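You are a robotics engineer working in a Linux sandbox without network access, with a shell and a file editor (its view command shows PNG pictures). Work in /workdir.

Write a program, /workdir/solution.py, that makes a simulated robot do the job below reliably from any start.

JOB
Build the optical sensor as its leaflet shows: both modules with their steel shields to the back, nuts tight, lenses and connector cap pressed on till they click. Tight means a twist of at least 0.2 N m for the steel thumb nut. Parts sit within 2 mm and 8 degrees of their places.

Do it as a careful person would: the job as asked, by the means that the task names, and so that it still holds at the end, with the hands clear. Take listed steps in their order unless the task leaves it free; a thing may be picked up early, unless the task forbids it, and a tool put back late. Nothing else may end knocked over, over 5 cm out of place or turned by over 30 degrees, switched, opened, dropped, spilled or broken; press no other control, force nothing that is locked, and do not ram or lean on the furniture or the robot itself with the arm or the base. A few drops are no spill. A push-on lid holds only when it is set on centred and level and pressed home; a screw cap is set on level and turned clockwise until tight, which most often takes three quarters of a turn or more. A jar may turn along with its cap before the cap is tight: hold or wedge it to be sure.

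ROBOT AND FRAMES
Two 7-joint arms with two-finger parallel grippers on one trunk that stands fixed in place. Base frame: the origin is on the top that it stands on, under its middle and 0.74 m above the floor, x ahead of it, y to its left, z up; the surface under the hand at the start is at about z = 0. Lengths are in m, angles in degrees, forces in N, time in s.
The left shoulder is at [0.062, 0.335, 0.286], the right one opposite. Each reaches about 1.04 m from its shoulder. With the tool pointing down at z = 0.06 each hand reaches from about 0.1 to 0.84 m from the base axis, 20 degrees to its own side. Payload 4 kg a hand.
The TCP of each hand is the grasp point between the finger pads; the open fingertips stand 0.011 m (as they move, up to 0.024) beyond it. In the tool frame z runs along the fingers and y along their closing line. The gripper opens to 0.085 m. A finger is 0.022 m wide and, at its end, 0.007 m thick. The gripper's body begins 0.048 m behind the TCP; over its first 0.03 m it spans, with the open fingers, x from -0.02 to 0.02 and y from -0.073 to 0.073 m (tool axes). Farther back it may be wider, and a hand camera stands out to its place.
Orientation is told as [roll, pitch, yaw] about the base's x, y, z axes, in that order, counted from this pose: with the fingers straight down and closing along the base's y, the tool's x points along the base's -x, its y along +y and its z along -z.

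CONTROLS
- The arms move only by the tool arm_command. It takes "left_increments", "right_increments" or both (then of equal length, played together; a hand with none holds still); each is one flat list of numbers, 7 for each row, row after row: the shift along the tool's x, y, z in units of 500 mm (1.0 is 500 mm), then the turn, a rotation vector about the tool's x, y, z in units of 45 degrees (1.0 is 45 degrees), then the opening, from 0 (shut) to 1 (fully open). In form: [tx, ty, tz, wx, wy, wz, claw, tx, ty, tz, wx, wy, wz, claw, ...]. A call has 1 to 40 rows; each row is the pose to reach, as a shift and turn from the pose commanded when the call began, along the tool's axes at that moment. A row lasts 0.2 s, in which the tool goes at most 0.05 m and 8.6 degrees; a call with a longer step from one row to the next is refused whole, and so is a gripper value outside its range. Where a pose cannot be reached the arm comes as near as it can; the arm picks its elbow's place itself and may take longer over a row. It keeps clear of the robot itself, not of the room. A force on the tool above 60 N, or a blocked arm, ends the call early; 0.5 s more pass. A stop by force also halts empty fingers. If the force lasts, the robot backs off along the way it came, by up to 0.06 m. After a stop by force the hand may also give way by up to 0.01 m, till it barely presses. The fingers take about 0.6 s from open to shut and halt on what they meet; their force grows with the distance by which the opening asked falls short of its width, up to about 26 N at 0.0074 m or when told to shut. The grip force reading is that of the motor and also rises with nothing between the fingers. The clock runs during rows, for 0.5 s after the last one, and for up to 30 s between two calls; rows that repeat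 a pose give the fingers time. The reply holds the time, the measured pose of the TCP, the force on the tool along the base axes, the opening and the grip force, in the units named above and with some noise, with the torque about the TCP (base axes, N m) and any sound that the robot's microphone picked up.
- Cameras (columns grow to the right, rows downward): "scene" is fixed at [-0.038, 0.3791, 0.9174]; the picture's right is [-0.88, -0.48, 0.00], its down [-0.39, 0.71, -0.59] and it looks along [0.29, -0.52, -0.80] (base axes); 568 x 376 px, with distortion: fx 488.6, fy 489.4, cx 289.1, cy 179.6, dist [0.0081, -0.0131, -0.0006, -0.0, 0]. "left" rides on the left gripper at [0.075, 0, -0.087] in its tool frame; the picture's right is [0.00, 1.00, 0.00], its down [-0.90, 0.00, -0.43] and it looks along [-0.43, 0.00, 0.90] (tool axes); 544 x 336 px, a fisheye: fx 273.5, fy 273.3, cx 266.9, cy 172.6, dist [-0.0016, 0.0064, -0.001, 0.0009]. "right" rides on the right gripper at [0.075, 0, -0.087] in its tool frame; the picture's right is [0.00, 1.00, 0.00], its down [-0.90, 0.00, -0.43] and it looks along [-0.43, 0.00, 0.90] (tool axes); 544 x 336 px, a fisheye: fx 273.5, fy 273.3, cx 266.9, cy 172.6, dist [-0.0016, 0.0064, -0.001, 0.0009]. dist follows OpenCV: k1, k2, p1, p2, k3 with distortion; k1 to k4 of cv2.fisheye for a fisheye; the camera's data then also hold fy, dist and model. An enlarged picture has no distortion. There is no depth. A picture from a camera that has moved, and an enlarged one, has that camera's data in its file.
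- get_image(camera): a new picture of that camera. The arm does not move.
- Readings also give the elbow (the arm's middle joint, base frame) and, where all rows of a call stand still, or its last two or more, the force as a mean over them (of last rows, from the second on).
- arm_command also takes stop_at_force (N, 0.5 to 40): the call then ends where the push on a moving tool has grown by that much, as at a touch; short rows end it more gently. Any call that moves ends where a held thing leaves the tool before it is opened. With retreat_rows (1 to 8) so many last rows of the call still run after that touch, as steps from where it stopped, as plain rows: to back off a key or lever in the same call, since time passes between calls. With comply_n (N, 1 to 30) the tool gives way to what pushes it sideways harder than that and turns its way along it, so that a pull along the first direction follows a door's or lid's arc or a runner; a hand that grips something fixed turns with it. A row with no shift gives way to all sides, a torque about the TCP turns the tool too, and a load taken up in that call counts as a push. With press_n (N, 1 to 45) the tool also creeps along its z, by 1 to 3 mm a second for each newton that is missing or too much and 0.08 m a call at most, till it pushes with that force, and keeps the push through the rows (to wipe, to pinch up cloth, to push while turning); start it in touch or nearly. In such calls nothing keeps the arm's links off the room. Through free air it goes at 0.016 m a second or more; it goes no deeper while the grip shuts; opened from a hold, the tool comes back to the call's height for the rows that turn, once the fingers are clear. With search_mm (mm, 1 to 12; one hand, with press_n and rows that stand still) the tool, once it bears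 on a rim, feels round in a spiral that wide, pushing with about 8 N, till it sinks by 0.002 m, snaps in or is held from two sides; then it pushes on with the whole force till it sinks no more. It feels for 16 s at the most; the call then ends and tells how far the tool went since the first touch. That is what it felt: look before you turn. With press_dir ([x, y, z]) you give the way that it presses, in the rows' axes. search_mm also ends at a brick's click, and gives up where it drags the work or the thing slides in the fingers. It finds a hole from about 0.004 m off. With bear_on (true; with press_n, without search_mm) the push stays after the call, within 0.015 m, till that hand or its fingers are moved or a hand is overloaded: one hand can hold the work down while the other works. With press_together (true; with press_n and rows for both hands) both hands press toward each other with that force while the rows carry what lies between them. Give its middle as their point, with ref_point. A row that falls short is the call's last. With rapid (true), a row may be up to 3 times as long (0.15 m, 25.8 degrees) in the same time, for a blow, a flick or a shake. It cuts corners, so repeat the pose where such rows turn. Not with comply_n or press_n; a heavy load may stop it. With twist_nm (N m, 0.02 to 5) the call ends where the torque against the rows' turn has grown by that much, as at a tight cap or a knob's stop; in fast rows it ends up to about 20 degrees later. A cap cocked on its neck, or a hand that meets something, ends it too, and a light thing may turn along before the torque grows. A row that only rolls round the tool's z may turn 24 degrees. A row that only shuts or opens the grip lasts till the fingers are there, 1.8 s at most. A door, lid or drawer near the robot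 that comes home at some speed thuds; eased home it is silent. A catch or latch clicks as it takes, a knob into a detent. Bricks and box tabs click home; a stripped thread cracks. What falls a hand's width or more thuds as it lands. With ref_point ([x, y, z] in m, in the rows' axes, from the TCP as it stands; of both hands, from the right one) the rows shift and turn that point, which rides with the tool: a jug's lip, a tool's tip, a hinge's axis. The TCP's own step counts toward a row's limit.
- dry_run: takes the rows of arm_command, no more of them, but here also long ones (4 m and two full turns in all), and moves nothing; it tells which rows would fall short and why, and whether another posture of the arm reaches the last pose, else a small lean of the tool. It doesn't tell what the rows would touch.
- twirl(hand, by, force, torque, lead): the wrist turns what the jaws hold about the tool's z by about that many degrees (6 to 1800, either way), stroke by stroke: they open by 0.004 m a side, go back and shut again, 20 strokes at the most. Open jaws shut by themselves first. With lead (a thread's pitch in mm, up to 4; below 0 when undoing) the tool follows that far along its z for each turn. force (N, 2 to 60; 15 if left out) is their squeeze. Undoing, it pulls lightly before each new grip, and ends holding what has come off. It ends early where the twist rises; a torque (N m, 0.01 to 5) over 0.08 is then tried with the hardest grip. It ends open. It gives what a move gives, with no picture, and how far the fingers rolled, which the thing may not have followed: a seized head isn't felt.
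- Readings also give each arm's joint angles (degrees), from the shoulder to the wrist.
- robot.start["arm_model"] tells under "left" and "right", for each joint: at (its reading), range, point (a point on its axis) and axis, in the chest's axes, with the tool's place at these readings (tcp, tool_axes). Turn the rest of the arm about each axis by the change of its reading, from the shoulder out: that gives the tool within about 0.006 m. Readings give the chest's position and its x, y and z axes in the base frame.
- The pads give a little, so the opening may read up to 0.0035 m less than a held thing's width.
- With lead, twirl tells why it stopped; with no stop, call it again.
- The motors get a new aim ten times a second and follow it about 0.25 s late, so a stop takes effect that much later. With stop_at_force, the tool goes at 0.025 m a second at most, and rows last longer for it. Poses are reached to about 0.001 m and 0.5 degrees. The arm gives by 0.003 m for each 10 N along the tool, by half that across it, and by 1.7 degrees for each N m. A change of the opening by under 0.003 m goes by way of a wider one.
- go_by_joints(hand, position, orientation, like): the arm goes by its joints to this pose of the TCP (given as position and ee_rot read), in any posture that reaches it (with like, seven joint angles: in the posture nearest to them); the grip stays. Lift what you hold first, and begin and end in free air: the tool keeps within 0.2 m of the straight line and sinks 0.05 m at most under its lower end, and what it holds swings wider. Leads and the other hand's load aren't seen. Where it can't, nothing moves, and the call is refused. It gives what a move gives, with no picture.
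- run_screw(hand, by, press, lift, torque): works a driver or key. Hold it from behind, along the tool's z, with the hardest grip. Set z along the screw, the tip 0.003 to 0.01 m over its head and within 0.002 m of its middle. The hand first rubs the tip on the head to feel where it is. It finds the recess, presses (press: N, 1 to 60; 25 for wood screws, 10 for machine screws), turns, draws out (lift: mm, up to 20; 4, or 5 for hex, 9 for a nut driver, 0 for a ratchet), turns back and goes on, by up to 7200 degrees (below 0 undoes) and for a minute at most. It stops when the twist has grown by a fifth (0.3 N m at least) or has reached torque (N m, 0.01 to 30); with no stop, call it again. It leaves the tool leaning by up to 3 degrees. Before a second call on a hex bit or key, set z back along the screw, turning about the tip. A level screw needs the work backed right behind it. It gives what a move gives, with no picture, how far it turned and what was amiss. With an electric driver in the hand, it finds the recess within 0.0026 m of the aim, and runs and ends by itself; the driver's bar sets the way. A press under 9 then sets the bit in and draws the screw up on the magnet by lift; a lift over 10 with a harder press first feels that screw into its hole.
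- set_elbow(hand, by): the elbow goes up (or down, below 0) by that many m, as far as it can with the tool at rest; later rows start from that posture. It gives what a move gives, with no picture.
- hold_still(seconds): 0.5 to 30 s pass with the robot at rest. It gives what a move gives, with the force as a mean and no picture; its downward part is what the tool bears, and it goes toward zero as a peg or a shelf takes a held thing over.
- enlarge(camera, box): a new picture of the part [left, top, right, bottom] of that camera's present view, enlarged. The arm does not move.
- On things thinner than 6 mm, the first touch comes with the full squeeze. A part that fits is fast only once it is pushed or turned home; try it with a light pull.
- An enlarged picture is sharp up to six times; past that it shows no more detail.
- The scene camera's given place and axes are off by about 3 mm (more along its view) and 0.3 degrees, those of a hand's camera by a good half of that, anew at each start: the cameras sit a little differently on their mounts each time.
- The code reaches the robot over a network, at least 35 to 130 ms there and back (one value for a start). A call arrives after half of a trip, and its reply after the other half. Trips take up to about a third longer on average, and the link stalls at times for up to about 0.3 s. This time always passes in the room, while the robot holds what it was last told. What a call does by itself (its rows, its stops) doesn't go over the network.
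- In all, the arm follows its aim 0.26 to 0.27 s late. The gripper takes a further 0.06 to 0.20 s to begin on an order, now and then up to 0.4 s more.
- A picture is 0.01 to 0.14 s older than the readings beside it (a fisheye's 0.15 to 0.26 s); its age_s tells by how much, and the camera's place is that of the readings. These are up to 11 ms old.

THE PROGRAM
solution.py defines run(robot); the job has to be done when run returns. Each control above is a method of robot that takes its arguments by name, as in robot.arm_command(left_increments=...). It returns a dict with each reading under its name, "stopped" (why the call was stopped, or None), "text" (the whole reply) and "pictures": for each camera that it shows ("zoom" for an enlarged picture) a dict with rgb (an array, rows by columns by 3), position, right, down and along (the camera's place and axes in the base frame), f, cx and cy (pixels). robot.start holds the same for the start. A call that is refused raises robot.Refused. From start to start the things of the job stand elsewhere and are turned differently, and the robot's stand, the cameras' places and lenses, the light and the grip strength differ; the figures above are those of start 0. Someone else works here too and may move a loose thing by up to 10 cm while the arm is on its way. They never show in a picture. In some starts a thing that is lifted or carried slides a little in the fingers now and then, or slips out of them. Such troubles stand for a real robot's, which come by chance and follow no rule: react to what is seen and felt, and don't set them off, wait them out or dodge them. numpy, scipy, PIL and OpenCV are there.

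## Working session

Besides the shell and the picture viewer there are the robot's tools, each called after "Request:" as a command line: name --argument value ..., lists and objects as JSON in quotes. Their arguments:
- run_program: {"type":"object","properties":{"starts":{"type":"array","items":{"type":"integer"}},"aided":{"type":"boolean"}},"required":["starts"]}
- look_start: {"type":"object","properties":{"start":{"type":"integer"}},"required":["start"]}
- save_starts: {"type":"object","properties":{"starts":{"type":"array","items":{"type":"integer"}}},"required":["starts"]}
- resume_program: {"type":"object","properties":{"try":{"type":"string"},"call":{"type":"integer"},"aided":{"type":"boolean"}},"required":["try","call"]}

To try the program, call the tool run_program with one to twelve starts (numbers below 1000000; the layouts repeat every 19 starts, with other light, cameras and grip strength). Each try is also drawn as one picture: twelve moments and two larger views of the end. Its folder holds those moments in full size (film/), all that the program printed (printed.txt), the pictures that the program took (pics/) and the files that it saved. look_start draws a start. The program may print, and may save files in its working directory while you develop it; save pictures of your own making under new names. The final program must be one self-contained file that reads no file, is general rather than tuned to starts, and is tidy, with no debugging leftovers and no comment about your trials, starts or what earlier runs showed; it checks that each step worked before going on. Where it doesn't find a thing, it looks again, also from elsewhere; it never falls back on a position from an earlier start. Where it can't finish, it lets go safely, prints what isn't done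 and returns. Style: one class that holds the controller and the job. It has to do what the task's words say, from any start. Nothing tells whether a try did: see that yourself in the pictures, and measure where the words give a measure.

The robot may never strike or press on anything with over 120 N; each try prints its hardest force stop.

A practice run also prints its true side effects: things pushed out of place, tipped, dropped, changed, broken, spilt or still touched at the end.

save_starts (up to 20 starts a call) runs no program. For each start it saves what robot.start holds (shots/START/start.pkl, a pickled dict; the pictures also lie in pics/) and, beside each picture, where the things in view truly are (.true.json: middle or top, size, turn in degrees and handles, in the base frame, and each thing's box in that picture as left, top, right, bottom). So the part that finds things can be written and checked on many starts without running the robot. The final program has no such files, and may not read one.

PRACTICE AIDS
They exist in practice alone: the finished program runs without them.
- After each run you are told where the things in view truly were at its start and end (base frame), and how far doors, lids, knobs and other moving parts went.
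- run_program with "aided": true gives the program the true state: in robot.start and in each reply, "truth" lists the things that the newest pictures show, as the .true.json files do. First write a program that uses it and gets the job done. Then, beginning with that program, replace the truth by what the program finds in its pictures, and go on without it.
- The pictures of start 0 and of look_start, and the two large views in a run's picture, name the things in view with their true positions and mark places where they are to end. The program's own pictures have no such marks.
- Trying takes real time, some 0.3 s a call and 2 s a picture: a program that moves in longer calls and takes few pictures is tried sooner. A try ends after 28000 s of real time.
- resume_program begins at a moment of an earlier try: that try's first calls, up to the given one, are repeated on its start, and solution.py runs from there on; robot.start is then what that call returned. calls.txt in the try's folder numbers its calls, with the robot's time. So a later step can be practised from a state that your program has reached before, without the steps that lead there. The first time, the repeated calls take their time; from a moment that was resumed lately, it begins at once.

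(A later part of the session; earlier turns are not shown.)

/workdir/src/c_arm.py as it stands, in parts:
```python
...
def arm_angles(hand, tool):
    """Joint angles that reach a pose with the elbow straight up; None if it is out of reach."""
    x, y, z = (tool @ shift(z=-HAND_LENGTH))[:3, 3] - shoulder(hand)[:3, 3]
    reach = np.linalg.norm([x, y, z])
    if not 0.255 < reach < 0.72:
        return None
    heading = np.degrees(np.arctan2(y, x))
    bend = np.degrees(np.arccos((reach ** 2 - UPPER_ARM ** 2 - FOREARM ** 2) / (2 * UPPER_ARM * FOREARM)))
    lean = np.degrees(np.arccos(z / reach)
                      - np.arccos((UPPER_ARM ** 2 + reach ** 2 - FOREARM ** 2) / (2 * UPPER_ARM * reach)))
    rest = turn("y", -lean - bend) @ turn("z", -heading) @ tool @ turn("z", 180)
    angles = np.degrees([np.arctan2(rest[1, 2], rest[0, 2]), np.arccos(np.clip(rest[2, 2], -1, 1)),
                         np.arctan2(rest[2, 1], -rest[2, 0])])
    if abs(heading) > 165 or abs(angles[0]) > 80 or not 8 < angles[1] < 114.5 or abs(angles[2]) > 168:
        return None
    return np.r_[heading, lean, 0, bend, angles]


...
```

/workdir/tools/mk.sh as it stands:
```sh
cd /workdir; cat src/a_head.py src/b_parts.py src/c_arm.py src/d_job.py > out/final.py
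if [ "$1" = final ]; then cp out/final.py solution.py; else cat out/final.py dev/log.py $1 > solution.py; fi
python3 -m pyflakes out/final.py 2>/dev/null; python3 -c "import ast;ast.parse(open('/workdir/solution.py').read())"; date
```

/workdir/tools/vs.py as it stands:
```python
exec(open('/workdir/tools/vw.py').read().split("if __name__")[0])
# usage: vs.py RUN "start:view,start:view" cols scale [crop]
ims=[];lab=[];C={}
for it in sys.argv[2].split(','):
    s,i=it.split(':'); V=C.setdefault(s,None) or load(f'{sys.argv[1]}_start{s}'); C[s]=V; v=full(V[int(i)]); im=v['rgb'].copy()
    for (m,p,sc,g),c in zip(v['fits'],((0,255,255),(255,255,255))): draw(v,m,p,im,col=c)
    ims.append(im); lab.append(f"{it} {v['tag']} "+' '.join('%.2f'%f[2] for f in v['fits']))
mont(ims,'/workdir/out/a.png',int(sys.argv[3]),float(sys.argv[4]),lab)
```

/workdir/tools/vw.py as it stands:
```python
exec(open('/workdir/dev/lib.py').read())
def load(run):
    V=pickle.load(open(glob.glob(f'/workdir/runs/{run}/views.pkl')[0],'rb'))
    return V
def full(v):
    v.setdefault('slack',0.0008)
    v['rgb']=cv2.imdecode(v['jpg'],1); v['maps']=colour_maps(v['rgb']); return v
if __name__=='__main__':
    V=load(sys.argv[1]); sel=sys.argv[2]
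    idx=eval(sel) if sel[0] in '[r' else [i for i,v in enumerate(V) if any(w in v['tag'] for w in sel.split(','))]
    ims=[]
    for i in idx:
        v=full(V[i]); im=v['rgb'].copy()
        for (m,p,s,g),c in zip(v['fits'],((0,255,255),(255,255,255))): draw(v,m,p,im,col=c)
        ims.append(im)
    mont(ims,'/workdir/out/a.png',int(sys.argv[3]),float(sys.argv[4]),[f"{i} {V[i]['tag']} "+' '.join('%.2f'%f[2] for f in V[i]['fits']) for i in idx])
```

```bash
cd /workdir && sed -i 's/if abs(heading) > 165 or/if abs(heading) > 120 or/' src/c_arm.py && sh tools/mk.sh && grep -n "first nut has left" -B8 -A48 runs/031_start62/log.txt | grep -v "go_ \|F \[.*g0  $" | cut -c1-170; echo; grep "SETBACK\|EXAM\|PICK\|PUT\|BUILT\|RESEAT" runs/031_start65/log.txt | sed -n '/BUILT first nut/,/BUILT second nut/p' | cut -c1-170; echo;  grep "SETBACK\|EXAM\|PICK\|PUT\|BUILT\|RESEAT" runs/031_start68/log.txt | sed -n '/BUILT yellow mod/,/BUILT first nut/p' | cut -c1-170; echo; grep "SETBACK\|EXAM\|PICK\|PUT\|BUILT\|RESEAT\|spot" runs/031_start55/log.txt | sed -n '/BUILT first nut/,/BUILT red lens/p' | cut -c1-170
```

```text
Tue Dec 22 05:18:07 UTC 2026
198-  457 #258 spot first nut v71 s=0.99 moved [ 1.9  0.6 17.5] 
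202-  465 #262    . arm l  [ 494.7 -110.7   25.2] F [-0.2, 1.2, 0.4] w23.9 g26  
203-  466 #263    . arm l  [ 494.5 -110.8   35.5] F [0.9, 0.6, -0.2] w23.9 g26  
204-  468 #264    . arm l  [ 495.  -111.1   95.8] F [0.1, -0.5, 0.1] w0.0 g21  
205:  468 #264 SETBACK RuntimeError('the first nut has left the fingers')
206-  468 #265    . arm l  [ 494.9 -111.1   96.1] F [0.4, -0.1, -0.2] w0.0 g21  stopped in row 1 (left hand): the held thing left the tool; the commanded pose is now the 
207-  470 #266    . arm l  [ 494.5 -110.9  124.7] F [-0.3, 0.0, -1.3] w0.0 g21  
213-  495 #279 EXAM first nut v72 s=0.63 tilt 83 low -1 rel [-34.8 -85.4 -31.4]  
214-  495 #279 PICK first nut right lean 7 open 33 from [ 528.1 -112.2   12.1]
216-  534 #281    . arm l  [429.3 265.1 579.2] F [-0.7, -0.2, 0.6] w0.0 g21  
222-  552 #287    . arm r  [ 519.  -113.5   30.5] F [-0.1, 0.1, 0.2] w0.0 g20  
224-  553 #288 SETBACK RuntimeError("the fingers didn't close on the first nut as they should")
227-  555 #290 survey ['base']
229-  565 #292    . arm r  [ 429.6 -264.4  579.3] F [-0.2, -0.3, 0.1] w0.0 g21  
230-  566 #311 surveyed v76..93
237-  614 #325 EXAM first nut v94 s=0.67 tilt 88 low -1 rel [  8.4 -73.3 -31.7]  
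238-  614 #325 PICK first nut right lean 20 open 33 from [ 484.9 -118.8   12.2]
245-  671 #332    . arm r  [ 493.  -111.2   31.1] F [0.3, 0.2, 2.7] w26.1 g26  
246-  674 #333    . arm r  [ 492.4 -112.4  100.9] F [-0.8, 1.6, -0.4] w25.2 g26  
247-  674 #333 PUT first nut [441.  -96.4   6.1] tilt 30 lean 45
249-  684 #335    . arm r {'stop_at_force': 5} [443.3 -84.8  54.7] F [-0.4, 0.0, -0.5] w25.2 g26  
250-  688 #336    . arm r {'stop_at_force': 3} [443.4 -84.5  24.7] F [-0.5, 0.1, 0.7] w25.2 g26  stopped in row 17 (right hand): the force on the tool changed by as much 
251-  690 #337    . arm r {'stop_at_force': 3} [443.9 -84.6  24.8] F [0.2, 0.2, 0.6] w25.2 g26  stopped in row 3 (right hand): the force on the tool changed by as much as

  616 #282 BUILT first nut
  621 #284 PICK second nut right lean 0 open 40 from [ 317.7 -496.6   -0. ]
  642 #297 SETBACK RuntimeError('the second nut has left the fingers')
  670 #311 EXAM second nut v81 s=0.33 tilt 63 low -11 rel [   9.1 -280.7  -42.9]  
  749 #345 EXAM second nut v103 s=0.97 tilt 1 low -0 rel [  -4.  -290.1  -42.5]  
  749 #345 PICK second nut right lean 0 open 40 from [ 328.1 -487.2    0. ]
  796 #353 SETBACK RuntimeError('the second nut has left the fingers')
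  902 #437 EXAM second nut v161 s=0.71 tilt 92 low 4 rel [ 29.4   4.3 -25.6]  
  902 #437 PICK second nut right lean 32 open 33 from [ 472.9 -228.8   17. ]
  957 #444 SETBACK RuntimeError("the fingers didn't close on the second nut as they should")
  987 #462 EXAM second nut v165 s=0.52 tilt 82 low 5 rel [ 80.2  11.4 -25.2]  
 1063 #496 EXAM second nut v187 s=0.98 tilt 0 low 0 rel [  30.3 -180.3  -42.1]  
 1063 #496 PICK second nut right lean 0 open 40 from [ 402.3 -399.2    0. ]
 1305 #520 BUILT second nut

  295 #169 BUILT yellow module
  295 #169 PICK baffle right lean 0 open 24 from [428. 215.  -0.]
  317 #182 SETBACK RuntimeError('the baffle has left the fingers')
  347 #196 EXAM baffle v55 s=0.45 tilt 60 low 4 rel [34.4 -1.8 -1. ]  
  501 #283 EXAM baffle v113 s=0.25 tilt 85 low 1 rel [-411.8   88.1  -13. ]  
  533 #296 EXAM baffle v117 s=0.71 tilt 88 low -1 rel [44.8 78.8 -4.1]  
  533 #296 PICK baffle right lean 28 open 17 from [465.  -82.   16.6]
  563 #301 SETBACK RuntimeError('the fingers met something on the way to the baffle')
  618 #337 EXAM baffle v139 s=0.93 tilt 88 low -0 rel [ 47.2  88.3 -16.2]  
  618 #337 PICK baffle right lean 28 open 42 from [468.3 -71.1   4.1]
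  652 #344 PUT baffle [440.  -59.3   0.3] tilt 5 lean 55
  708 #367 EXAM baffle v143 s=0.88 tilt 1 low 0 rel [ 18.5  99.5 -19.6]  
  708 #367 PICK baffle right lean 0 open 24 from [440.2 -58.5   0. ]
  754 #389 BUILT baffle
  754 #389 PICK hood right lean 0 open 72 from [ 302.3 -496.7   -0. ]
  802 #417 BUILT hood
  802 #417 PICK first nut right lean 0 open 40 from [354.8  22.6   0. ]
  820 #430 SETBACK RuntimeError('the first nut has left the fingers')
  850 #444 EXAM first nut v159 s=0.28 tilt 10 low 48 rel [9.2 1.  7.6]  
  929 #478 EXAM first nut v181 s=0.96 tilt 1 low 1 rel [-17.6 167.  -41.9]  
  929 #478 PICK first nut right lean 0 open 40 from [351.6   7.6   0. ]
 1175 #502 BUILT first nut

  692 #318 BUILT first nut
  692 #318 PICK second nut left lean 0 open 40 from [ 352.4 -115.6    0. ]
  698 #322 spot second nut v82 s=1.00 moved [ 1.2  0.8 -2.6] 
  705 #327 spot second nut v83 s=0.00 moved [-0.  0.  0.] 
  705 #327 SETBACK RuntimeError("the second nut isn't where it was")
  738 #344 EXAM second nut v84 s=1.00 tilt 0 low 0 rel [-16.6 159.4 -42.3]  
  738 #344 PICK second nut left lean 0 open 40 from [330.8 -53.2   0. ]
  791 #354 spot base v88 s=0.93 moved [-1.6  0.3 -0. ] 
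  994 #368 BUILT second nut
  994 #368 PICK red lens left lean 0 open 40 from [238.6 -86.7  -0. ]
  999 #372 spot red lens v92 s=0.99 moved [-1.1 -2.   5.2] 
 1006 #377 spot red lens v93 s=0.99 moved [-0.2 -0.5  5.3] 
 1013 #383 spot base v94 s=0.99 moved [ 5.6 -0.1  0.3] 
 1013 #383 SETBACK RuntimeError('the base has moved')
 1013 #383 PUT red lens [280. 180.   0.] tilt 0 lean 0
 1056 #405 EXAM red lens v95 s=1.00 tilt 0 low 0 rel [-112.2  -41.   -39.1]  
 1056 #405 PICK red lens left lean 0 open 40 from [279.8 180.3   0. ]
 1102 #415 spot base v99 s=1.00 moved [-0.5 -0.4  0.3] 
 1114 #426 BUILT red lens
```

```bash
cd /workdir && python3 tools/vs.py 031 "65:161,65:162,65:163,65:164,62:72,62:73,62:74,62:75,62:94,62:95,62:96,62:97,68:117,68:118,68:119,68:120" 4 0.6; grep -n "#437 PICK" -A12 runs/031_start65/log.txt | cut -c1-150; grep -n "#296 PICK" -A9 runs/031_start68/log.txt | cut -c1-150
```

```text
279:  902 #437 PICK second nut right lean 32 open 33 from [ 472.9 -228.8   17. ]
280-  934 #438    . arm r  [ 435.  -246.3  124.9] F [0.6, -0.1, 0.3] w33.6 g0  
281-  948 #439    . go_ r  [ 483.  -238.8  102.6] F [-0.2, 0.1, -0.3] w33.6 g0  
282-  949 #440    . arm r  [ 483.  -238.8  102.6] F [-0.6, -0.1, 0.2] w33.6 g0  
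283-  951 #441    . arm r {'stop_at_force': 5} [ 482.1 -239.6   66.9] F [0.3, -0.2, -0.8] w33.6 g0  
284-  954 #442    . arm r {'stop_at_force': 4} [ 482.2 -240.2   37.8] F [0.6, 0.2, 0.2] w33.6 g0  
285-  956 #443    . arm r  [ 482.9 -239.8   38.6] F [2.2, 0.3, 1.1] w11.8 g36  
286-  957 #444    . arm r  [ 482.9 -240.    37.4] F [0.0, 0.4, -0.8] w33.3 g0  
287-  957 #444 SETBACK RuntimeError("the fingers didn't close on the second nut as they should")
288-  958 #445    . arm r  [ 482.6 -239.    62.9] F [-0.3, -0.9, 0.1] w33.3 g0  
289-  959 #446    . arm r  [ 482.4 -239.6   95.6] F [-0.6, 0.1, -0.9] w33.3 g0  
290-  961 #447    . arm r  [ 483.2 -239.1  120. ] F [0.8, -0.3, 0.2] w33.3 g0  
291-  962 #448    . arm r  [ 483.9 -239.5  125. ] F [-1.7, -0.8, -0.1] w33.3 g0  
175:  533 #296 PICK baffle right lean 28 open 17 from [465.  -82.   16.6]
176-  552 #297    . arm r  [ 420.1 -150.9  127.1] F [-0.3, -0.7, 0.0] w16.8 g0  
177-  557 #298    . go_ r  [450.5 -74.8  98.4] F [-0.1, -0.1, -0.4] w16.8 g0  
178-  557 #299    . arm r  [450.6 -74.7  98.7] F [-0.1, -0.6, -0.4] w16.8 g0  
179-  560 #300    . arm r {'stop_at_force': 5} [449.8 -74.3  57.1] F [-1.2, 0.3, -0.5] w16.8 g0  
180-  563 #301    . arm r {'stop_at_force': 4} [450.8 -74.8  35. ] F [-1.0, 0.0, 1.5] w16.4 g0  stopped in row 13 (right hand): the force on the tool 
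181-  563 #301 SETBACK RuntimeError('the fingers met something on the way to the baffle')
182-  564 #302    . arm r  [450.7 -74.5  58.2] F [0.3, 0.6, 0.1] w17.0 g0  
183-  566 #303    . arm r  [451.8 -74.9  94.3] F [0.0, 0.6, 0.0] w17.0 g0  
184-  566 #303 survey ['base']
```

View /workdir/out/a.png

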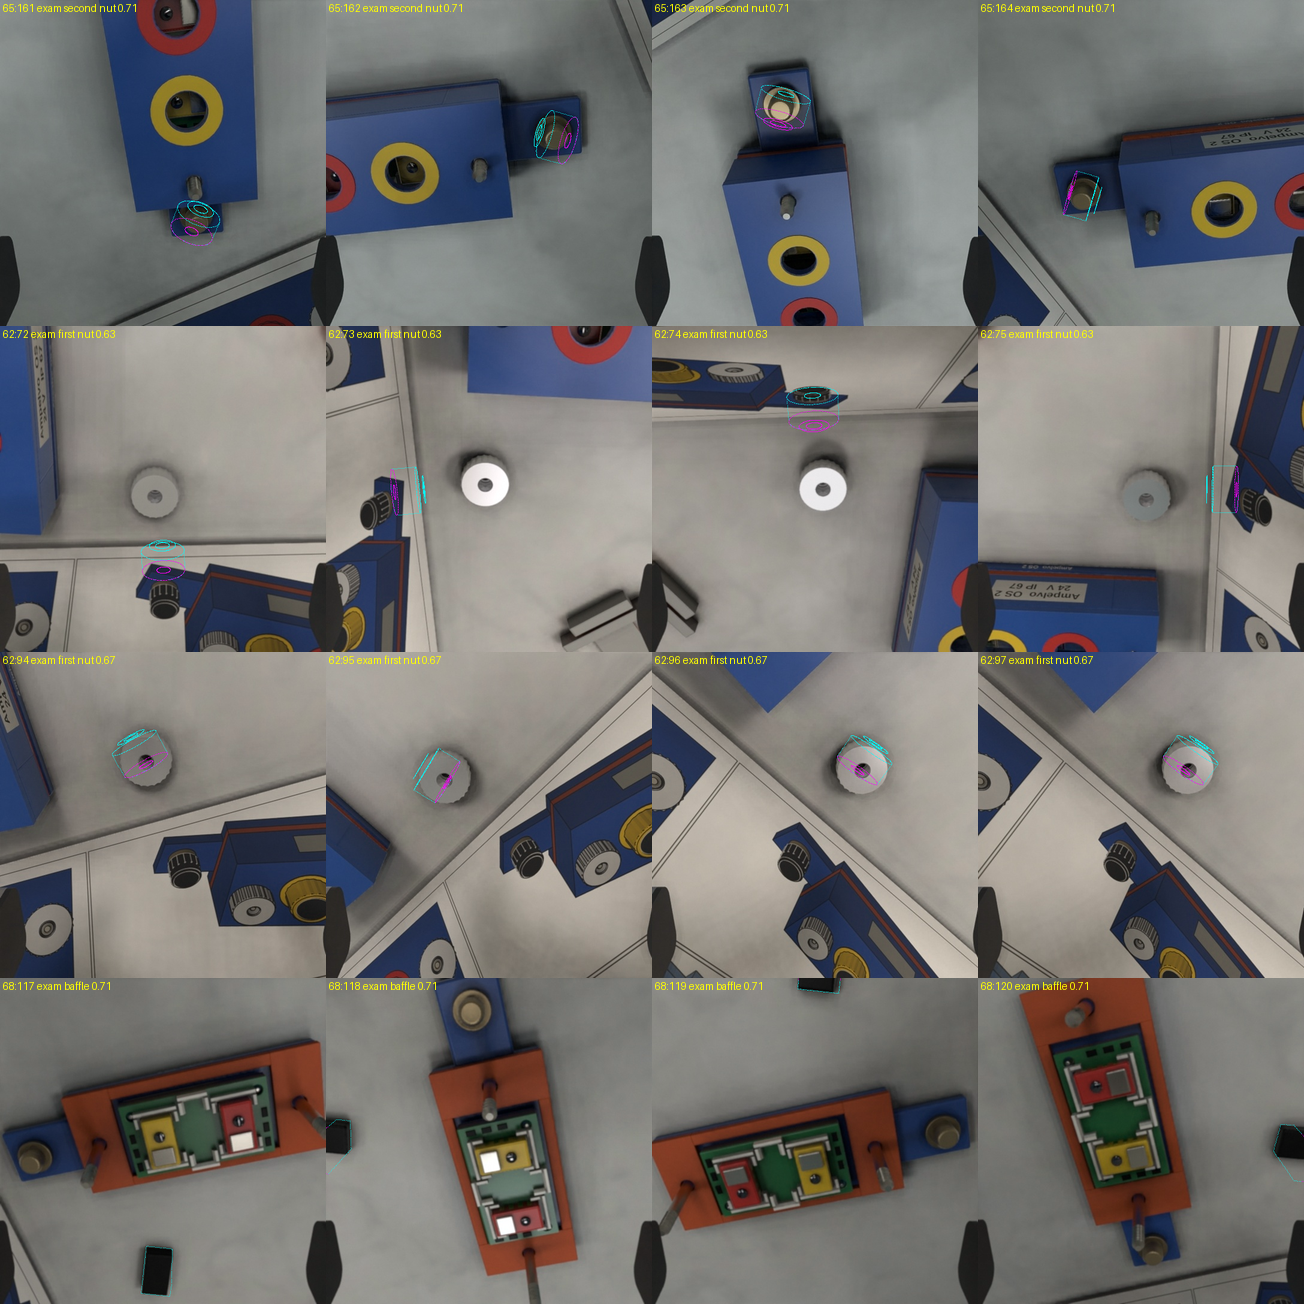

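```bash
cd /workdir && cat dev/l3.py; ls runs | cut -d_ -f1 | uniq -c | tail -22; for r in 02[0-9] 03[0-9]; do grep -h EXAM runs/${r}_*/log.txt; done | grep "true tilt" | awk '{for(i=1;i<=NF;i++) if($i ~ /^s=/) s=substr($i,3); b=($0 ~ /BAD/)?"bad":"ok"; k=sprintf("%.2f %s",int(s*20)/20,b); n[k]++} END{for(k in n) print k,n[k]}' | sort -n
```

```text
exec(open('/workdir/dev/cases.py').read().rsplit('if __name__',1)[0])
# usage: l3.py runs names [max per start]
for run in sys.argv[1].split(','):
  n={}
  for c in cases(run):
    name=c['name']; t=c['t']; part=PARTS[name]
    if not any(w in name for w in sys.argv[2].split(',')) or np.linalg.norm(np.array(t['centre'][:2])-c['point'][:2])>0.06: continue
    n[c['s']]=n.get(c['s'],0)+1
    if n[c['s']]>int(sys.argv[3]): continue
    V=[full(dict(v)) for v in c['V']]
    for v in V: v['slack']=max(v['slack'],MM)
    st=c['state']
    class R: start={'left_position':[0,0,0],'left_ee_rot':[0,0,0]}
    b=SensorBuilder(R); b.places=st['places']; b.built=st['built']
    if 'rest' in b.places and 'rest' not in THINGS: del b.places['rest']
    b.look_round=lambda *a:V; b.hand='left'; b.mounts={'left':0}
    LOC=[]; _l=locate
    def locate(*a): r=_l(*a); LOC.append(r); return r
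    t0=time.time(); ok=b.examine(name,c['point'][:2]); locate=_l; P,s=LOC[-1]
    u=project(V[0],np.array(t['centre']))[0].astype(int)
    print(run,c['s'],name,'v',c['views'][0],'was %.2f now %.2f'%(c['score'],s),'tilt %.0f true %d'%(tilt_of(P),t['tilt']),'err',(apply(P,part.bounds.mean(0))-t['centre'])*1000,'black %.2f'%V[0]['maps']['black'][np.clip(u[1],0,500),np.clip(u[0],0,500)],'%.0fs'%(time.time()-t0),flush=True)
      1 010
      1 011
      1 012
      1 013
      1 014
      1 015
      1 016
      4 017
     10 018
      2 019
     12 020
     12 021
     10 022
      4 023
      1 024
      1 025
     12 026
      1 027
      2 028
      2 029
     12 030
     12 031
0.00 bad 12
0.00 ok 37
0.05 ok 5
0.10 ok 6
0.15 ok 1
0.25 bad 2
0.40 bad 1
0.60 bad 2
0.70 ok 8
0.75 ok 10
0.80 bad 1
0.80 ok 7
0.85 ok 18
0.90 bad 2
0.90 ok 18
0.95 bad 2
0.95 ok 55
1.00 ok 18
```

```bash
cd /workdir && cat src/a_head.py
```

```text
import itertools
from types import SimpleNamespace

import cv2
import numpy as np
from scipy.sparse.csgraph import dijkstra
from scipy.spatial.transform import Rotation

MM = 0.001


# ---------------------------------------------------------------- geometry

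def shift(x=0.0, y=0.0, z=0.0):
    pose = np.eye(4)
    pose[:3, 3] = x, y, z
    return pose


def turn(axis, degrees):
    i, j = {"x": (1, 2), "y": (2, 0), "z": (0, 1)}[axis]
    cos, sin = np.cos(np.radians(degrees)), np.sin(np.radians(degrees))
    pose = np.eye(4)
    pose[i, i], pose[i, j], pose[j, i], pose[j, j] = cos, -sin, sin, cos
    return pose


def flat(x, y, z, yaw):
    return shift(x, y, z) @ turn("z", yaw)


def twist(step):
    """The pose for a shift (m) and a rotation vector (rad)."""
    pose = shift(*step[:3])
    pose[:3, :3] = Rotation.from_rotvec(step[3:]).as_matrix()
    return pose


def between(a, b):
    """Shift and rotation vector that lead from pose a to pose b, in a's axes."""
    pose = np.linalg.inv(a) @ b
    return np.r_[pose[:3, 3], Rotation.from_matrix(pose[:3, :3]).as_rotvec()]


def apply(pose, points):
    return np.asarray(points) @ pose[:3, :3].T + pose[:3, 3]


def yaw_of(pose):
    return np.degrees(np.arctan2(pose[1, 0], pose[0, 0]))


def tilt_of(pose):
    return np.degrees(np.arccos(np.clip(pose[..., 2, 2], -1, 1)))


def box(x0, x1, y0, y1, *heights):
    """Corners of an upright box, given in mm."""
    return np.array(list(itertools.product((x0, x1), (y0, y1), heights))) * MM


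def disc(x, y, radius, *heights):
    """Points on the rims of an upright cylinder, given in mm."""
    angles = np.linspace(0, 2 * np.pi, 36, endpoint=False)
    return np.array([(x + radius * np.cos(a), y + radius * np.sin(a), z) for z in heights for a in angles]) * MM


# ---------------------------------------------------------------- pictures

HUES = {"red": (30, 0.5), "orange": (45, 0.5), "yellow": (76, 0.5), "green": (165, 1.2), "blue": (245, 0.5)}


def colour_maps(rgb):
    """For each colour, how much of it each pixel shows, with the table taken as grey."""
    image = cv2.GaussianBlur(rgb.astype(np.float32), (0, 0), 0.8)
    sample = image[::4, ::4].reshape(-1, 3)
    grey = sample[(np.ptp(sample, axis=1) < 0.3 * sample.max(1)) & (sample.max(1) > 60)]
    table = np.median(grey, 0) if len(grey) > 50 else np.full(3, 140, np.float32)
    red, green, blue = (image / table).transpose(2, 0, 1)
    light = (red + green + blue) / 3 + 0.07
    a, b = (red - green) / light, (red + green - 2 * blue) / light / 3 ** 0.5
    black = np.clip(1.0 - light - 0.5 * light * np.hypot(a, b), 0, 1)
    maps = {"light": np.log(light), "black": black, "dark": np.minimum(1.5 * black, 1)}
    for name, (hue, gain) in HUES.items():
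        cos, sin = np.float32([np.cos(np.radians(hue)), np.sin(np.radians(hue))])
        maps[name] = np.maximum(0, a * cos + b * sin - np.abs(b * cos - a * sin)) * gain
    return maps


def project(view, points):
    """Pixels and depths of points in a picture without distortion."""
    local = (points - view["pose"][:3, 3]) @ view["pose"][:3, :3]
    depth = np.maximum(local[..., 2], 1e-3)
    return local[..., :2] / depth[..., None] * view["f"] + view["centre"], depth


def on_plane(view, pixels, height):
    """Where the rays through pixels meet a level plane."""
    rays = np.c_[(pixels - view["centre"]) / view["f"], np.ones(len(pixels))] @ view["pose"][:3, :3].T
    origin = view["pose"][:3, 3]
    return origin + rays * ((height - origin[2]) / np.minimum(rays[:, 2:], -1e-3))


def in_sight(view, points):
    """Which points lie in the picture and not behind the robot."""
    pixels = project(view, points)[0]
    inside = np.all((pixels > 4) & (pixels < np.array(view["maps"]["light"].shape[::-1]) - 5), 1)
    rays, balls = points - view["pose"][:3, 3], view["balls"][:, :3] - view["pose"][:3, 3]
    along = np.clip(rays @ balls.T / np.sum(rays ** 2, 1, keepdims=True), 0, 1)
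    misses = np.linalg.norm(along[..., None] * rays[:, None] - balls, axis=2) > view["balls"][:, 3]
    return inside & misses.all(1)


def sample(image, pixels):
    """Values at pixels (rows by columns by 2); not a number outside the picture."""
    pixels = np.float32(pixels)
    return cv2.remap(image, pixels[..., 0], pixels[..., 1], cv2.INTER_LINEAR, borderValue=np.nan)


def outline(view, corners, count=56):
    """Points along the outline of a convex shape, and its outward normals in the picture."""
    pixels = project(view, corners)[0]
    start = cv2.convexHull(np.float32(pixels), returnPoints=False)[:, 0]
    end = np.roll(start, -1)
    sides = pixels[end] - pixels[start]
    lengths = np.hypot(*sides.T) + 1e-9
    ends = np.cumsum(lengths)
    along = (np.arange(count) + 0.5) / count * ends[-1]
    side = np.searchsorted(ends, along)
    back = ((ends[side] - along) / lengths[side])[:, None]
    points = corners[start[side]] * back + corners[end[side]] * (1 - back)
    return points, sides[side, ::-1] * (1, -1) / lengths[side, None]


def find_edges(view, corners, colour, sign, reach):
    """Looks across a shape's outline for the edge of a colour that lies inside (1), outside (-1) or either (0).

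    Gives the outline's points, the ways in which they would have to move, how far (m), and the edges' contrast.
    """
    points, normals = outline(view, corners)
    pixels, depth = project(view, points)
    scale = depth / view["f"]
    span = max(reach / scale.mean(), 2.0)
    pace = max(0.5, span / 16)
    steps = np.arange(-span - 2 * pace, span + 2.01 * pace, pace)
    profile = sample(view["maps"][colour], pixels[:, None] + normals[:, None] * steps[:, None])
    slope = np.nan_to_num(profile[:, :-4] - profile[:, 4:])
    slope, steps = (slope * sign if sign else np.abs(slope)), steps[2:-2]
    peaks = (slope[:, 1:-1] >= slope[:, :-2]) & (slope[:, 1:-1] >= slope[:, 2:])
    best = np.argmax(slope[:, 1:-1] * peaks * np.exp(-0.5 * (steps[1:-1] / span) ** 2), 1) + 1
    rows = np.arange(len(best))
    before, top, after = (slope[rows, best + k] for k in (-1, 0, 1))
    offset = steps[best] + pace * np.clip((before - after) / np.minimum(2 * (before - 2 * top + after), -1e-6), -1, 1)
    lean = np.sum(normals * (pixels - view["centre"]), 1) / view["f"]
    ways = np.c_[normals, -lean] @ view["pose"][:3, :3].T
    return points, ways, offset * scale, top * peaks[rows, best - 1], scale.mean()


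LYING = np.array([0.05, 0.05, 1e-5, 1e-5, 1e-5, 1.0])
EDGE_CONTRAST = {"light": 0.03, "black": 0.08, "dark": 0.12}
EDGE_NOISE = 0.4 * MM


def covered(eye, points, boxes):
    """Which points lie behind one of some boxes (each a low and a high corner), as seen from an eye."""
    ends = (np.reshape(boxes, (-1, 2, 1, 3)) - eye) / (points - eye + 1e-12)
    near, far = ends.min(1).max(2), ends.max(1).min(2)
    return np.any((near < far) & (near < 1), 0)


def edge_equations(view, marks, pose, reach):
    """Weighted rows that tell how a part's marks would have to move to lie on the picture's edges,
    and the counts of their points that do lie there and that should."""
    rows, counts, inverse = [], np.zeros(3), np.linalg.inv(pose)
    for corners, colour, sign, *covers in marks:
        points, ways, offset, contrast, pixel = find_edges(view, apply(pose, corners), colour, sign, reach)
        bare = ~covered(apply(inverse, view["pose"][:3, 3]), apply(inverse, points), covers)
        sight = bare & in_sight(view, points)
        seen = sight & (contrast > EDGE_CONTRAST.get(colour, 0.05))
        weight = np.sqrt(seen / (1 + (offset / max(reach / 3, 0.7 * pixel)) ** 2) / 4) / max(EDGE_NOISE, pixel)
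        rows.append(np.c_[ways, np.cross(points, ways), offset] * weight[:, None])
        counts += np.sum([seen & (np.abs(offset) < max(view["slack"], 1.7 * pixel)), sight, bare], 1)
    return np.vstack(rows), np.array([counts[0], max(counts[1], view["least"] * counts[2], 1)])


def tally(views, marks, pose):
    return sum(edge_equations(view, marks, pose, 1.3 * view["slack"])[1] for view in views)


def about(rows, pose):
    """The rows' left sides for a shift and turn in a pose's own axes."""
    axes, origin = pose[:3, :3], pose[:3, 3]
    return np.c_[rows[:, :3] @ axes, (rows[:, 3:6] - np.cross(origin, rows[:, :3])) @ axes]


def fit(views, marks, guess, freedom=LYING, reaches=(5, 4, 2.5, 1.5, 1), axes=None):
    """Moves a part from a guessed pose till its marks lie on the pictures' edges; gives the pose and a score.

    freedom holds the likely errors of the guess, along and about the given axes (else the upright ones).
    """
    axes = shift(*guess[:3, 3]) if axes is None else axes
    pose, state = guess, np.zeros(6)
    for reach in reaches:
        rows = np.vstack([edge_equations(view, marks, pose, reach * MM)[0] for view in views])
        left = about(rows, axes @ shift(*state[:3]))
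        state += np.linalg.solve(left.T @ left + np.diag(freedom ** -2), left.T @ rows[:, 6] - state / freedom ** 2)
        pose = axes @ twist(state) @ np.linalg.inv(axes) @ guess
    return pose, np.divide(*tally(views, marks, pose))


def fit_mount(views, marks, pose):
    """Fits a part's pose and the error of a camera's mount to that camera's views; gives both and the least score."""
    freedom = np.r_[LYING, [2 * MM] * 3, [0.005] * 3]
    state = np.zeros(12)
    for reach in (6, 5, 4, 3, 2, 1.5, 1, 1):
        left, right, scores = [], [], []
        for view in views:
            camera, part = view["pose"] @ twist(state[6:]), pose @ twist(state[:6])
            rows, counts = edge_equations(dict(view, pose=camera), marks, part, reach * MM)
            left.append(np.c_[about(rows, part), -about(rows, camera)])
            right.append(rows[:, 6])
            scores.append(np.divide(*counts))
        left, right = np.vstack(left), np.concatenate(right)
        state += np.linalg.solve(left.T @ left + np.diag(freedom ** -2), left.T @ right - state / freedom ** 2)
    return twist(state[6:]), pose @ twist(state[:6]), min(scores)
```

```bash
cd /workdir && cat dev/cases.py | head -30; for r in 02[0-9] 03[0-9]; do grep -H EXAM runs/${r}_*/log.txt; done | grep -E "s=0\.[4-8]" | sed 's#runs/##; s#/log.txt: *[0-9]* ##' | cut -c1-150 | sort -t= -k2 | head -90
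```

```text
exec(open('/workdir/tools/vw.py').read().split("if __name__")[0])
def cases(run='022'):
    out=[]
    for d in sorted(glob.glob(f'/workdir/runs/{run}_*'),key=lambda d:int(d.split('start')[1])):
        V=load(d.split('/')[-1]); s=int(d.split('start')[1])
        for c in pickle.load(open(d+'/cases.pkl','rb')):
            if not c['views']: continue
            c['V']=[V[i] for i in c['views']]; c['s']=s
            T=[t for v in c['V'] for t in v['truth'] if t['name']==TN[c['name']]]
            if not T: continue
            c['t']=min(T,key=lambda t:np.linalg.norm(np.array(t['centre'][:2])-c['point'][:2])); out.append(c)
    return out
def crop(v,p,r):
    u,d=project(v,np.array(p)); k=r*v['f']/d; im=cv2.imdecode(v['jpg'],1) if 'im' not in v else v['im']
    M=np.float32([[60/k,0,60-u[0]*60/k],[0,60/k,60-u[1]*60/k]]); return cv2.warpAffine(im,M*np.float32(1.3),(156,156),flags=cv2.INTER_CUBIC)
if __name__=='__main__':
    C=cases()
    for i,c in enumerate(C): print(i,c['s'],c['name'][:10].replace(' ','_'),c['t']['tilt'],int(c['t']['foot_top_z'][0]*1000),end=' | ')
    print(len(C)); 
    sel=[i for i,c in enumerate(C) if c['t']['tilt']>8 and any(w in c['name'] for w in sys.argv[1].split(','))][:16]
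    ims=[];lab=[]
    for i in sel:
        for v in (C[i]['V']*2)[:4]: ims.append(crop(v,C[i]['t']['centre'],0.022)); lab.append(f"{i} {C[i]['name'][-6:]} {C[i]['t']['tilt']}")
    mont(ims,'/workdir/out/a.png',8,1.0,lab)
029_start12#943 EXAM board v204 s=0.44 tilt 138 low -7 rel [163.6 -74.1  15.2] true tilt 180 err [-15.2  -2.3  16.8] BAD 
031_start68#196 EXAM baffle v55 s=0.45 tilt 60 low 4 rel [34.4 -1.8 -1. ]  
030_start64#258 EXAM yellow module v106 s=0.46 tilt 117 low 7 rel [0.7 1.8 4.2]  
026_start44#490 EXAM cap v138 s=0.47 tilt 78 low -3 rel [-141.4  166.9   -4.1]  
030_start64#174 EXAM yellow module v48 s=0.48 tilt 105 low -6 rel [ -40.5 -103.9  -16.4]  
031_start65#462 EXAM second nut v165 s=0.52 tilt 82 low 5 rel [ 80.2  11.4 -25.2]  
023_start12#535 EXAM baffle v150 s=0.61 tilt 19 low 23 rel [-8.8  0.7  5.3] true tilt 55 err [2.  0.3 5.3] BAD 
023_start12#461 EXAM baffle v106 s=0.62 tilt 14 low 24 rel [ 0.8 -1.2  4.9] true tilt 55 err [-2.3 -1.5  5.1] BAD 
030_start64#552 EXAM second nut v159 s=0.62 tilt 79 low -3 rel [ 64.   -9.4 -33.3]  
031_start62#279 EXAM first nut v72 s=0.63 tilt 83 low -1 rel [-34.8 -85.4 -31.4]  
031_start62#325 EXAM first nut v94 s=0.67 tilt 88 low -1 rel [  8.4 -73.3 -31.7]  
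023_start9#292 EXAM red module v98 s=0.70 tilt 2 low -0 rel [-178.4 -102.7  -20. ] true tilt 0 err [-0.9 -0.2 -0.5] 
031_start68#296 EXAM baffle v117 s=0.71 tilt 88 low -1 rel [44.8 78.8 -4.1]  
031_start65#437 EXAM second nut v161 s=0.71 tilt 92 low 4 rel [ 29.4   4.3 -25.6]  
027_start12#172 EXAM yellow lens v70 s=0.72 tilt 91 low 1 rel [  5.7 -42.9 -26.1] true tilt 90 err [-0.7 -1.   1. ] 
023_start9#343 EXAM red module v123 s=0.73 tilt 52 low 0 rel [ -9.1 -27.9  -9.5] true tilt 52 err [-0.6 -0.1  0.3] 
029_start4#564 EXAM red module v102 s=0.73 tilt 88 low -0 rel [195.7 129.1 -12.8] true tilt 90 err [-0.7 -1.4 -0.6] 
027_start12#128 EXAM yellow lens v62 s=0.73 tilt 91 low 1 rel [  5.9 -42.8 -26.2] true tilt 90 err [-0.8 -1.1  1. ] 
027_start12#37 EXAM yellow lens v4 s=0.73 tilt 91 low 1 rel [  5.9 -43.1 -26.4] true tilt 90 err [-0.9 -0.9  0.8] 
029_start12#776 EXAM red module v134 s=0.74 tilt 91 low 1 rel [  37.5 -100.4  -11.7] true tilt 90 err [ 0.1 -0.4  0.2] 
027_start12#150 EXAM yellow lens v66 s=0.74 tilt 91 low 1 rel [  5.9 -43.  -26.2] true tilt 90 err [-0.9 -0.9  1. ] 
029_start12#336 EXAM red lens v66 s=0.75 tilt 89 low 0 rel [ 109.4 -148.2  -26.9] true tilt 90 err [-1.1 -0.1  0.6] 
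030_start64#304 EXAM yellow module v114 s=0.76 tilt 90 low 0 rel [ -38.5 -102.3   -6.9]  
029_start12#625 EXAM red module v110 s=0.76 tilt 91 low 0 rel [ 30.3 -98.9  -6.8] true tilt 90 err [ 0.2 -0.7  0.2] 
029_start4#677 EXAM red module v118 s=0.76 tilt 91 low 0 rel [195.6 125.7 -11.9] true tilt 90 err [-0.4 -0.8  0. ] 
029_start4#241 EXAM red lens v54 s=0.77 tilt 89 low -0 rel [-45.5  85.3 -27.7] true tilt 90 err [-0.1 -1.3 -0.2] 
029_start4#646 EXAM red module v114 s=0.77 tilt 91 low 0 rel [192.7 123.4 -12.1] true tilt 90 err [ 0.3 -0.7 -0.1] 
023_start16#1089 EXAM cap v307 s=0.78 tilt 5 low -1 rel [-58.8 -77.5 -11.2] true tilt 0 err [-0.2 -1.3 -0.7] 
027_start12#15 EXAM yellow lens v0 s=0.78 tilt 91 low 0 rel [  5.9 -42.9 -26.6] true tilt 90 err [-0.9 -0.9  0.6] 
023_start16#882 EXAM red lens v223 s=0.79 tilt 1 low -0 rel [-35.6  42.6 -39.2] true tilt 0 err [-0.1 -1.3  0.1] 
023_start16#205 EXAM board v55 s=0.79 tilt 32 low -0 rel [ -7.2 -31.3  -1.5] true tilt 34 err [-0.5  0.4 -0.4] 
029_start12#262 EXAM red lens v54 s=0.79 tilt 89 low 0 rel [ 124.2 -160.3  -27. ] true tilt 90 err [ 0.9 -0.5  0.5] 
029_start12#969 EXAM board v212 s=0.80 tilt 180 low -0 rel [149.6 -71.3   0.1] true tilt 180 err [ 0.3 -0.5  0.1] 
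029_start12#956 EXAM board v208 s=0.81 tilt 179 low -1 rel [149.3 -71.   -0.3] true tilt 180 err [ 0.6 -0.6 -0.3] 
029_start4#857 EXAM board v146 s=0.82 tilt 90 low -0 rel [ 331.4 -178.1   24. ] true tilt 90 err [-1.  -0.8 -0. ] 
029_start4#316 EXAM red lens v66 s=0.82 tilt 91 low 0 rel [-68.   81.7 -26.8] true tilt 90 err [-1.  -0.2  0.4] 
023_start12#579 EXAM baffle v158 s=0.83 tilt 0 low -0 rel [ 22.6 -83.7 -19.9] true tilt 0 err [ 0.3 -0.9 -0.4] 
029_start12#659 EXAM red module v114 s=0.84 tilt 137 low -4 rel [  33.1 -104.3  -12.1] true tilt 180 err [-0.1 -0.9 -0.4] BAD 
029_start12#488 EXAM cap v90 s=0.84 tilt 90 low -0 rel [ 17.6 104.8  -1.6] true tilt 90 err [-0.1 -1.1 -0.4] 
029_start12#413 EXAM cap v78 s=0.84 tilt 90 low -0 rel [22.6 90.1 -1.4] true tilt 90 err [ 0.3 -0.3 -0.3] 
030_start57#234 EXAM baffle v60 s=0.85 tilt 0 low 0 rel [-108.6  -96.   -19.7]  
029_start4#813 EXAM board v138 s=0.86 tilt 180 low -0 rel [ 328.3 -184.    -0.3] true tilt 180 err [-0.6 -0.7 -0.3] 
023_start12#906 EXAM yellow lens v223 s=0.86 tilt 180 low -2 rel [-14.9 -96.3 -22.8] true tilt 180 err [-0.3 -0.5 -1.5] 
029_start4#165 EXAM first nut v42 s=0.86 tilt 91 low -0 rel [ 50.8 112.9 -30.3] true tilt 90 err [-0.6 -0.8  0.2] 
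023_start12#226 EXAM board v59 s=0.87 tilt 1 low -1 rel [  90.3 -125.6  -12.4] true tilt 0 err [-1.1  0.2 -0.4] 
029_start4#826 EXAM board v142 s=0.87 tilt 179 low -1 rel [ 328.3 -184.2   -0.2] true tilt 180 err [-0.5 -0.7 -0.2] 
029_start12#519 EXAM cap v94 s=0.87 tilt 89 low -0 rel [40.3 91.3 -1.6] true tilt 90 err [-0.2 -0.1 -0.4] 
026_start38#157 EXAM board v59 s=0.88 tilt 0 low -0 rel [-117.2  -89.1  -12.2]  
031_start68#93 EXAM board v33 s=0.88 tilt 0 low -0 rel [-41.1  96.7 -12. ]  
023_start16#236 EXAM board v59 s=0.88 tilt 0 low -1 rel [ -45.9 -173.1  -12.7] true tilt 0 err [ 0.1  0.7 -0.7] 
029_start4#722 EXAM board v126 s=0.88 tilt 0 low -1 rel [ 233.5 -177.1  -12.8] true tilt 0 err [-0.2 -1.2 -0.8] 
031_start68#367 EXAM baffle v143 s=0.88 tilt 1 low 0 rel [ 18.5  99.5 -19.6]  
029_start4#995 EXAM hood v166 s=0.88 tilt 180 low -0 rel [129.7 215.3  16.9] true tilt 180 err [-0.8 -0.4 -0.1] 
030_start50#394 EXAM cap v99 s=0.88 tilt 2 low 12 rel [0.5 0.7 0.9]  
029_start4#404 EXAM cap v78 s=0.88 tilt 90 low -1 rel [ 10.4 125.   -1.6] true tilt 90 err [-0.5 -1.1 -0.6] 
029_start12#1093 EXAM hood v246 s=0.88 tilt 90 low -1 rel [211.9  34.2  50.4] true tilt 90 err [ 0.5 -1.1 -0.6] 
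023_start9#192 EXAM board v63 s=0.89 tilt 0 low -0 rel [-360.2  135.2  -12.3] true tilt 0 err [ 0.1 -0.8 -0.3] 
028_start4#96 EXAM board v32 s=0.89 tilt 0 low -1 rel [ 234.1 -176.6  -13. ] true tilt 0 err [-0.2 -1.1 -1. ] 
023_start9#244 EXAM board v88 s=0.89 tilt 0 low -1 rel [-232.6   14.8  -12.4] true tilt 0 err [-0.1 -0.7 -0.4] 
028_start12#89 EXAM board v32 s=0.89 tilt 0 low -1 rel [165.8 -82.7 -12.3] true tilt 0 err [-0.  -0.7 -0.3] 
023_start12#197 EXAM board v55 s=0.89 tilt 1 low 12 rel [-45.7  22.4   0.5] true tilt 0 err [-0.7  0.5 -0.5] 
029_start12#101 EXAM first nut v30 s=0.89 tilt 89 low 1 rel [117.9  93.  -29.6] true tilt 90 err [ 0.9 -0.7  1.1] 
023_start16#547 EXAM hood v119 s=0.89 tilt 90 low -1 rel [-0.1 46.5 14.3] true tilt 90 err [-0.2  0.4 -0.6] 
```

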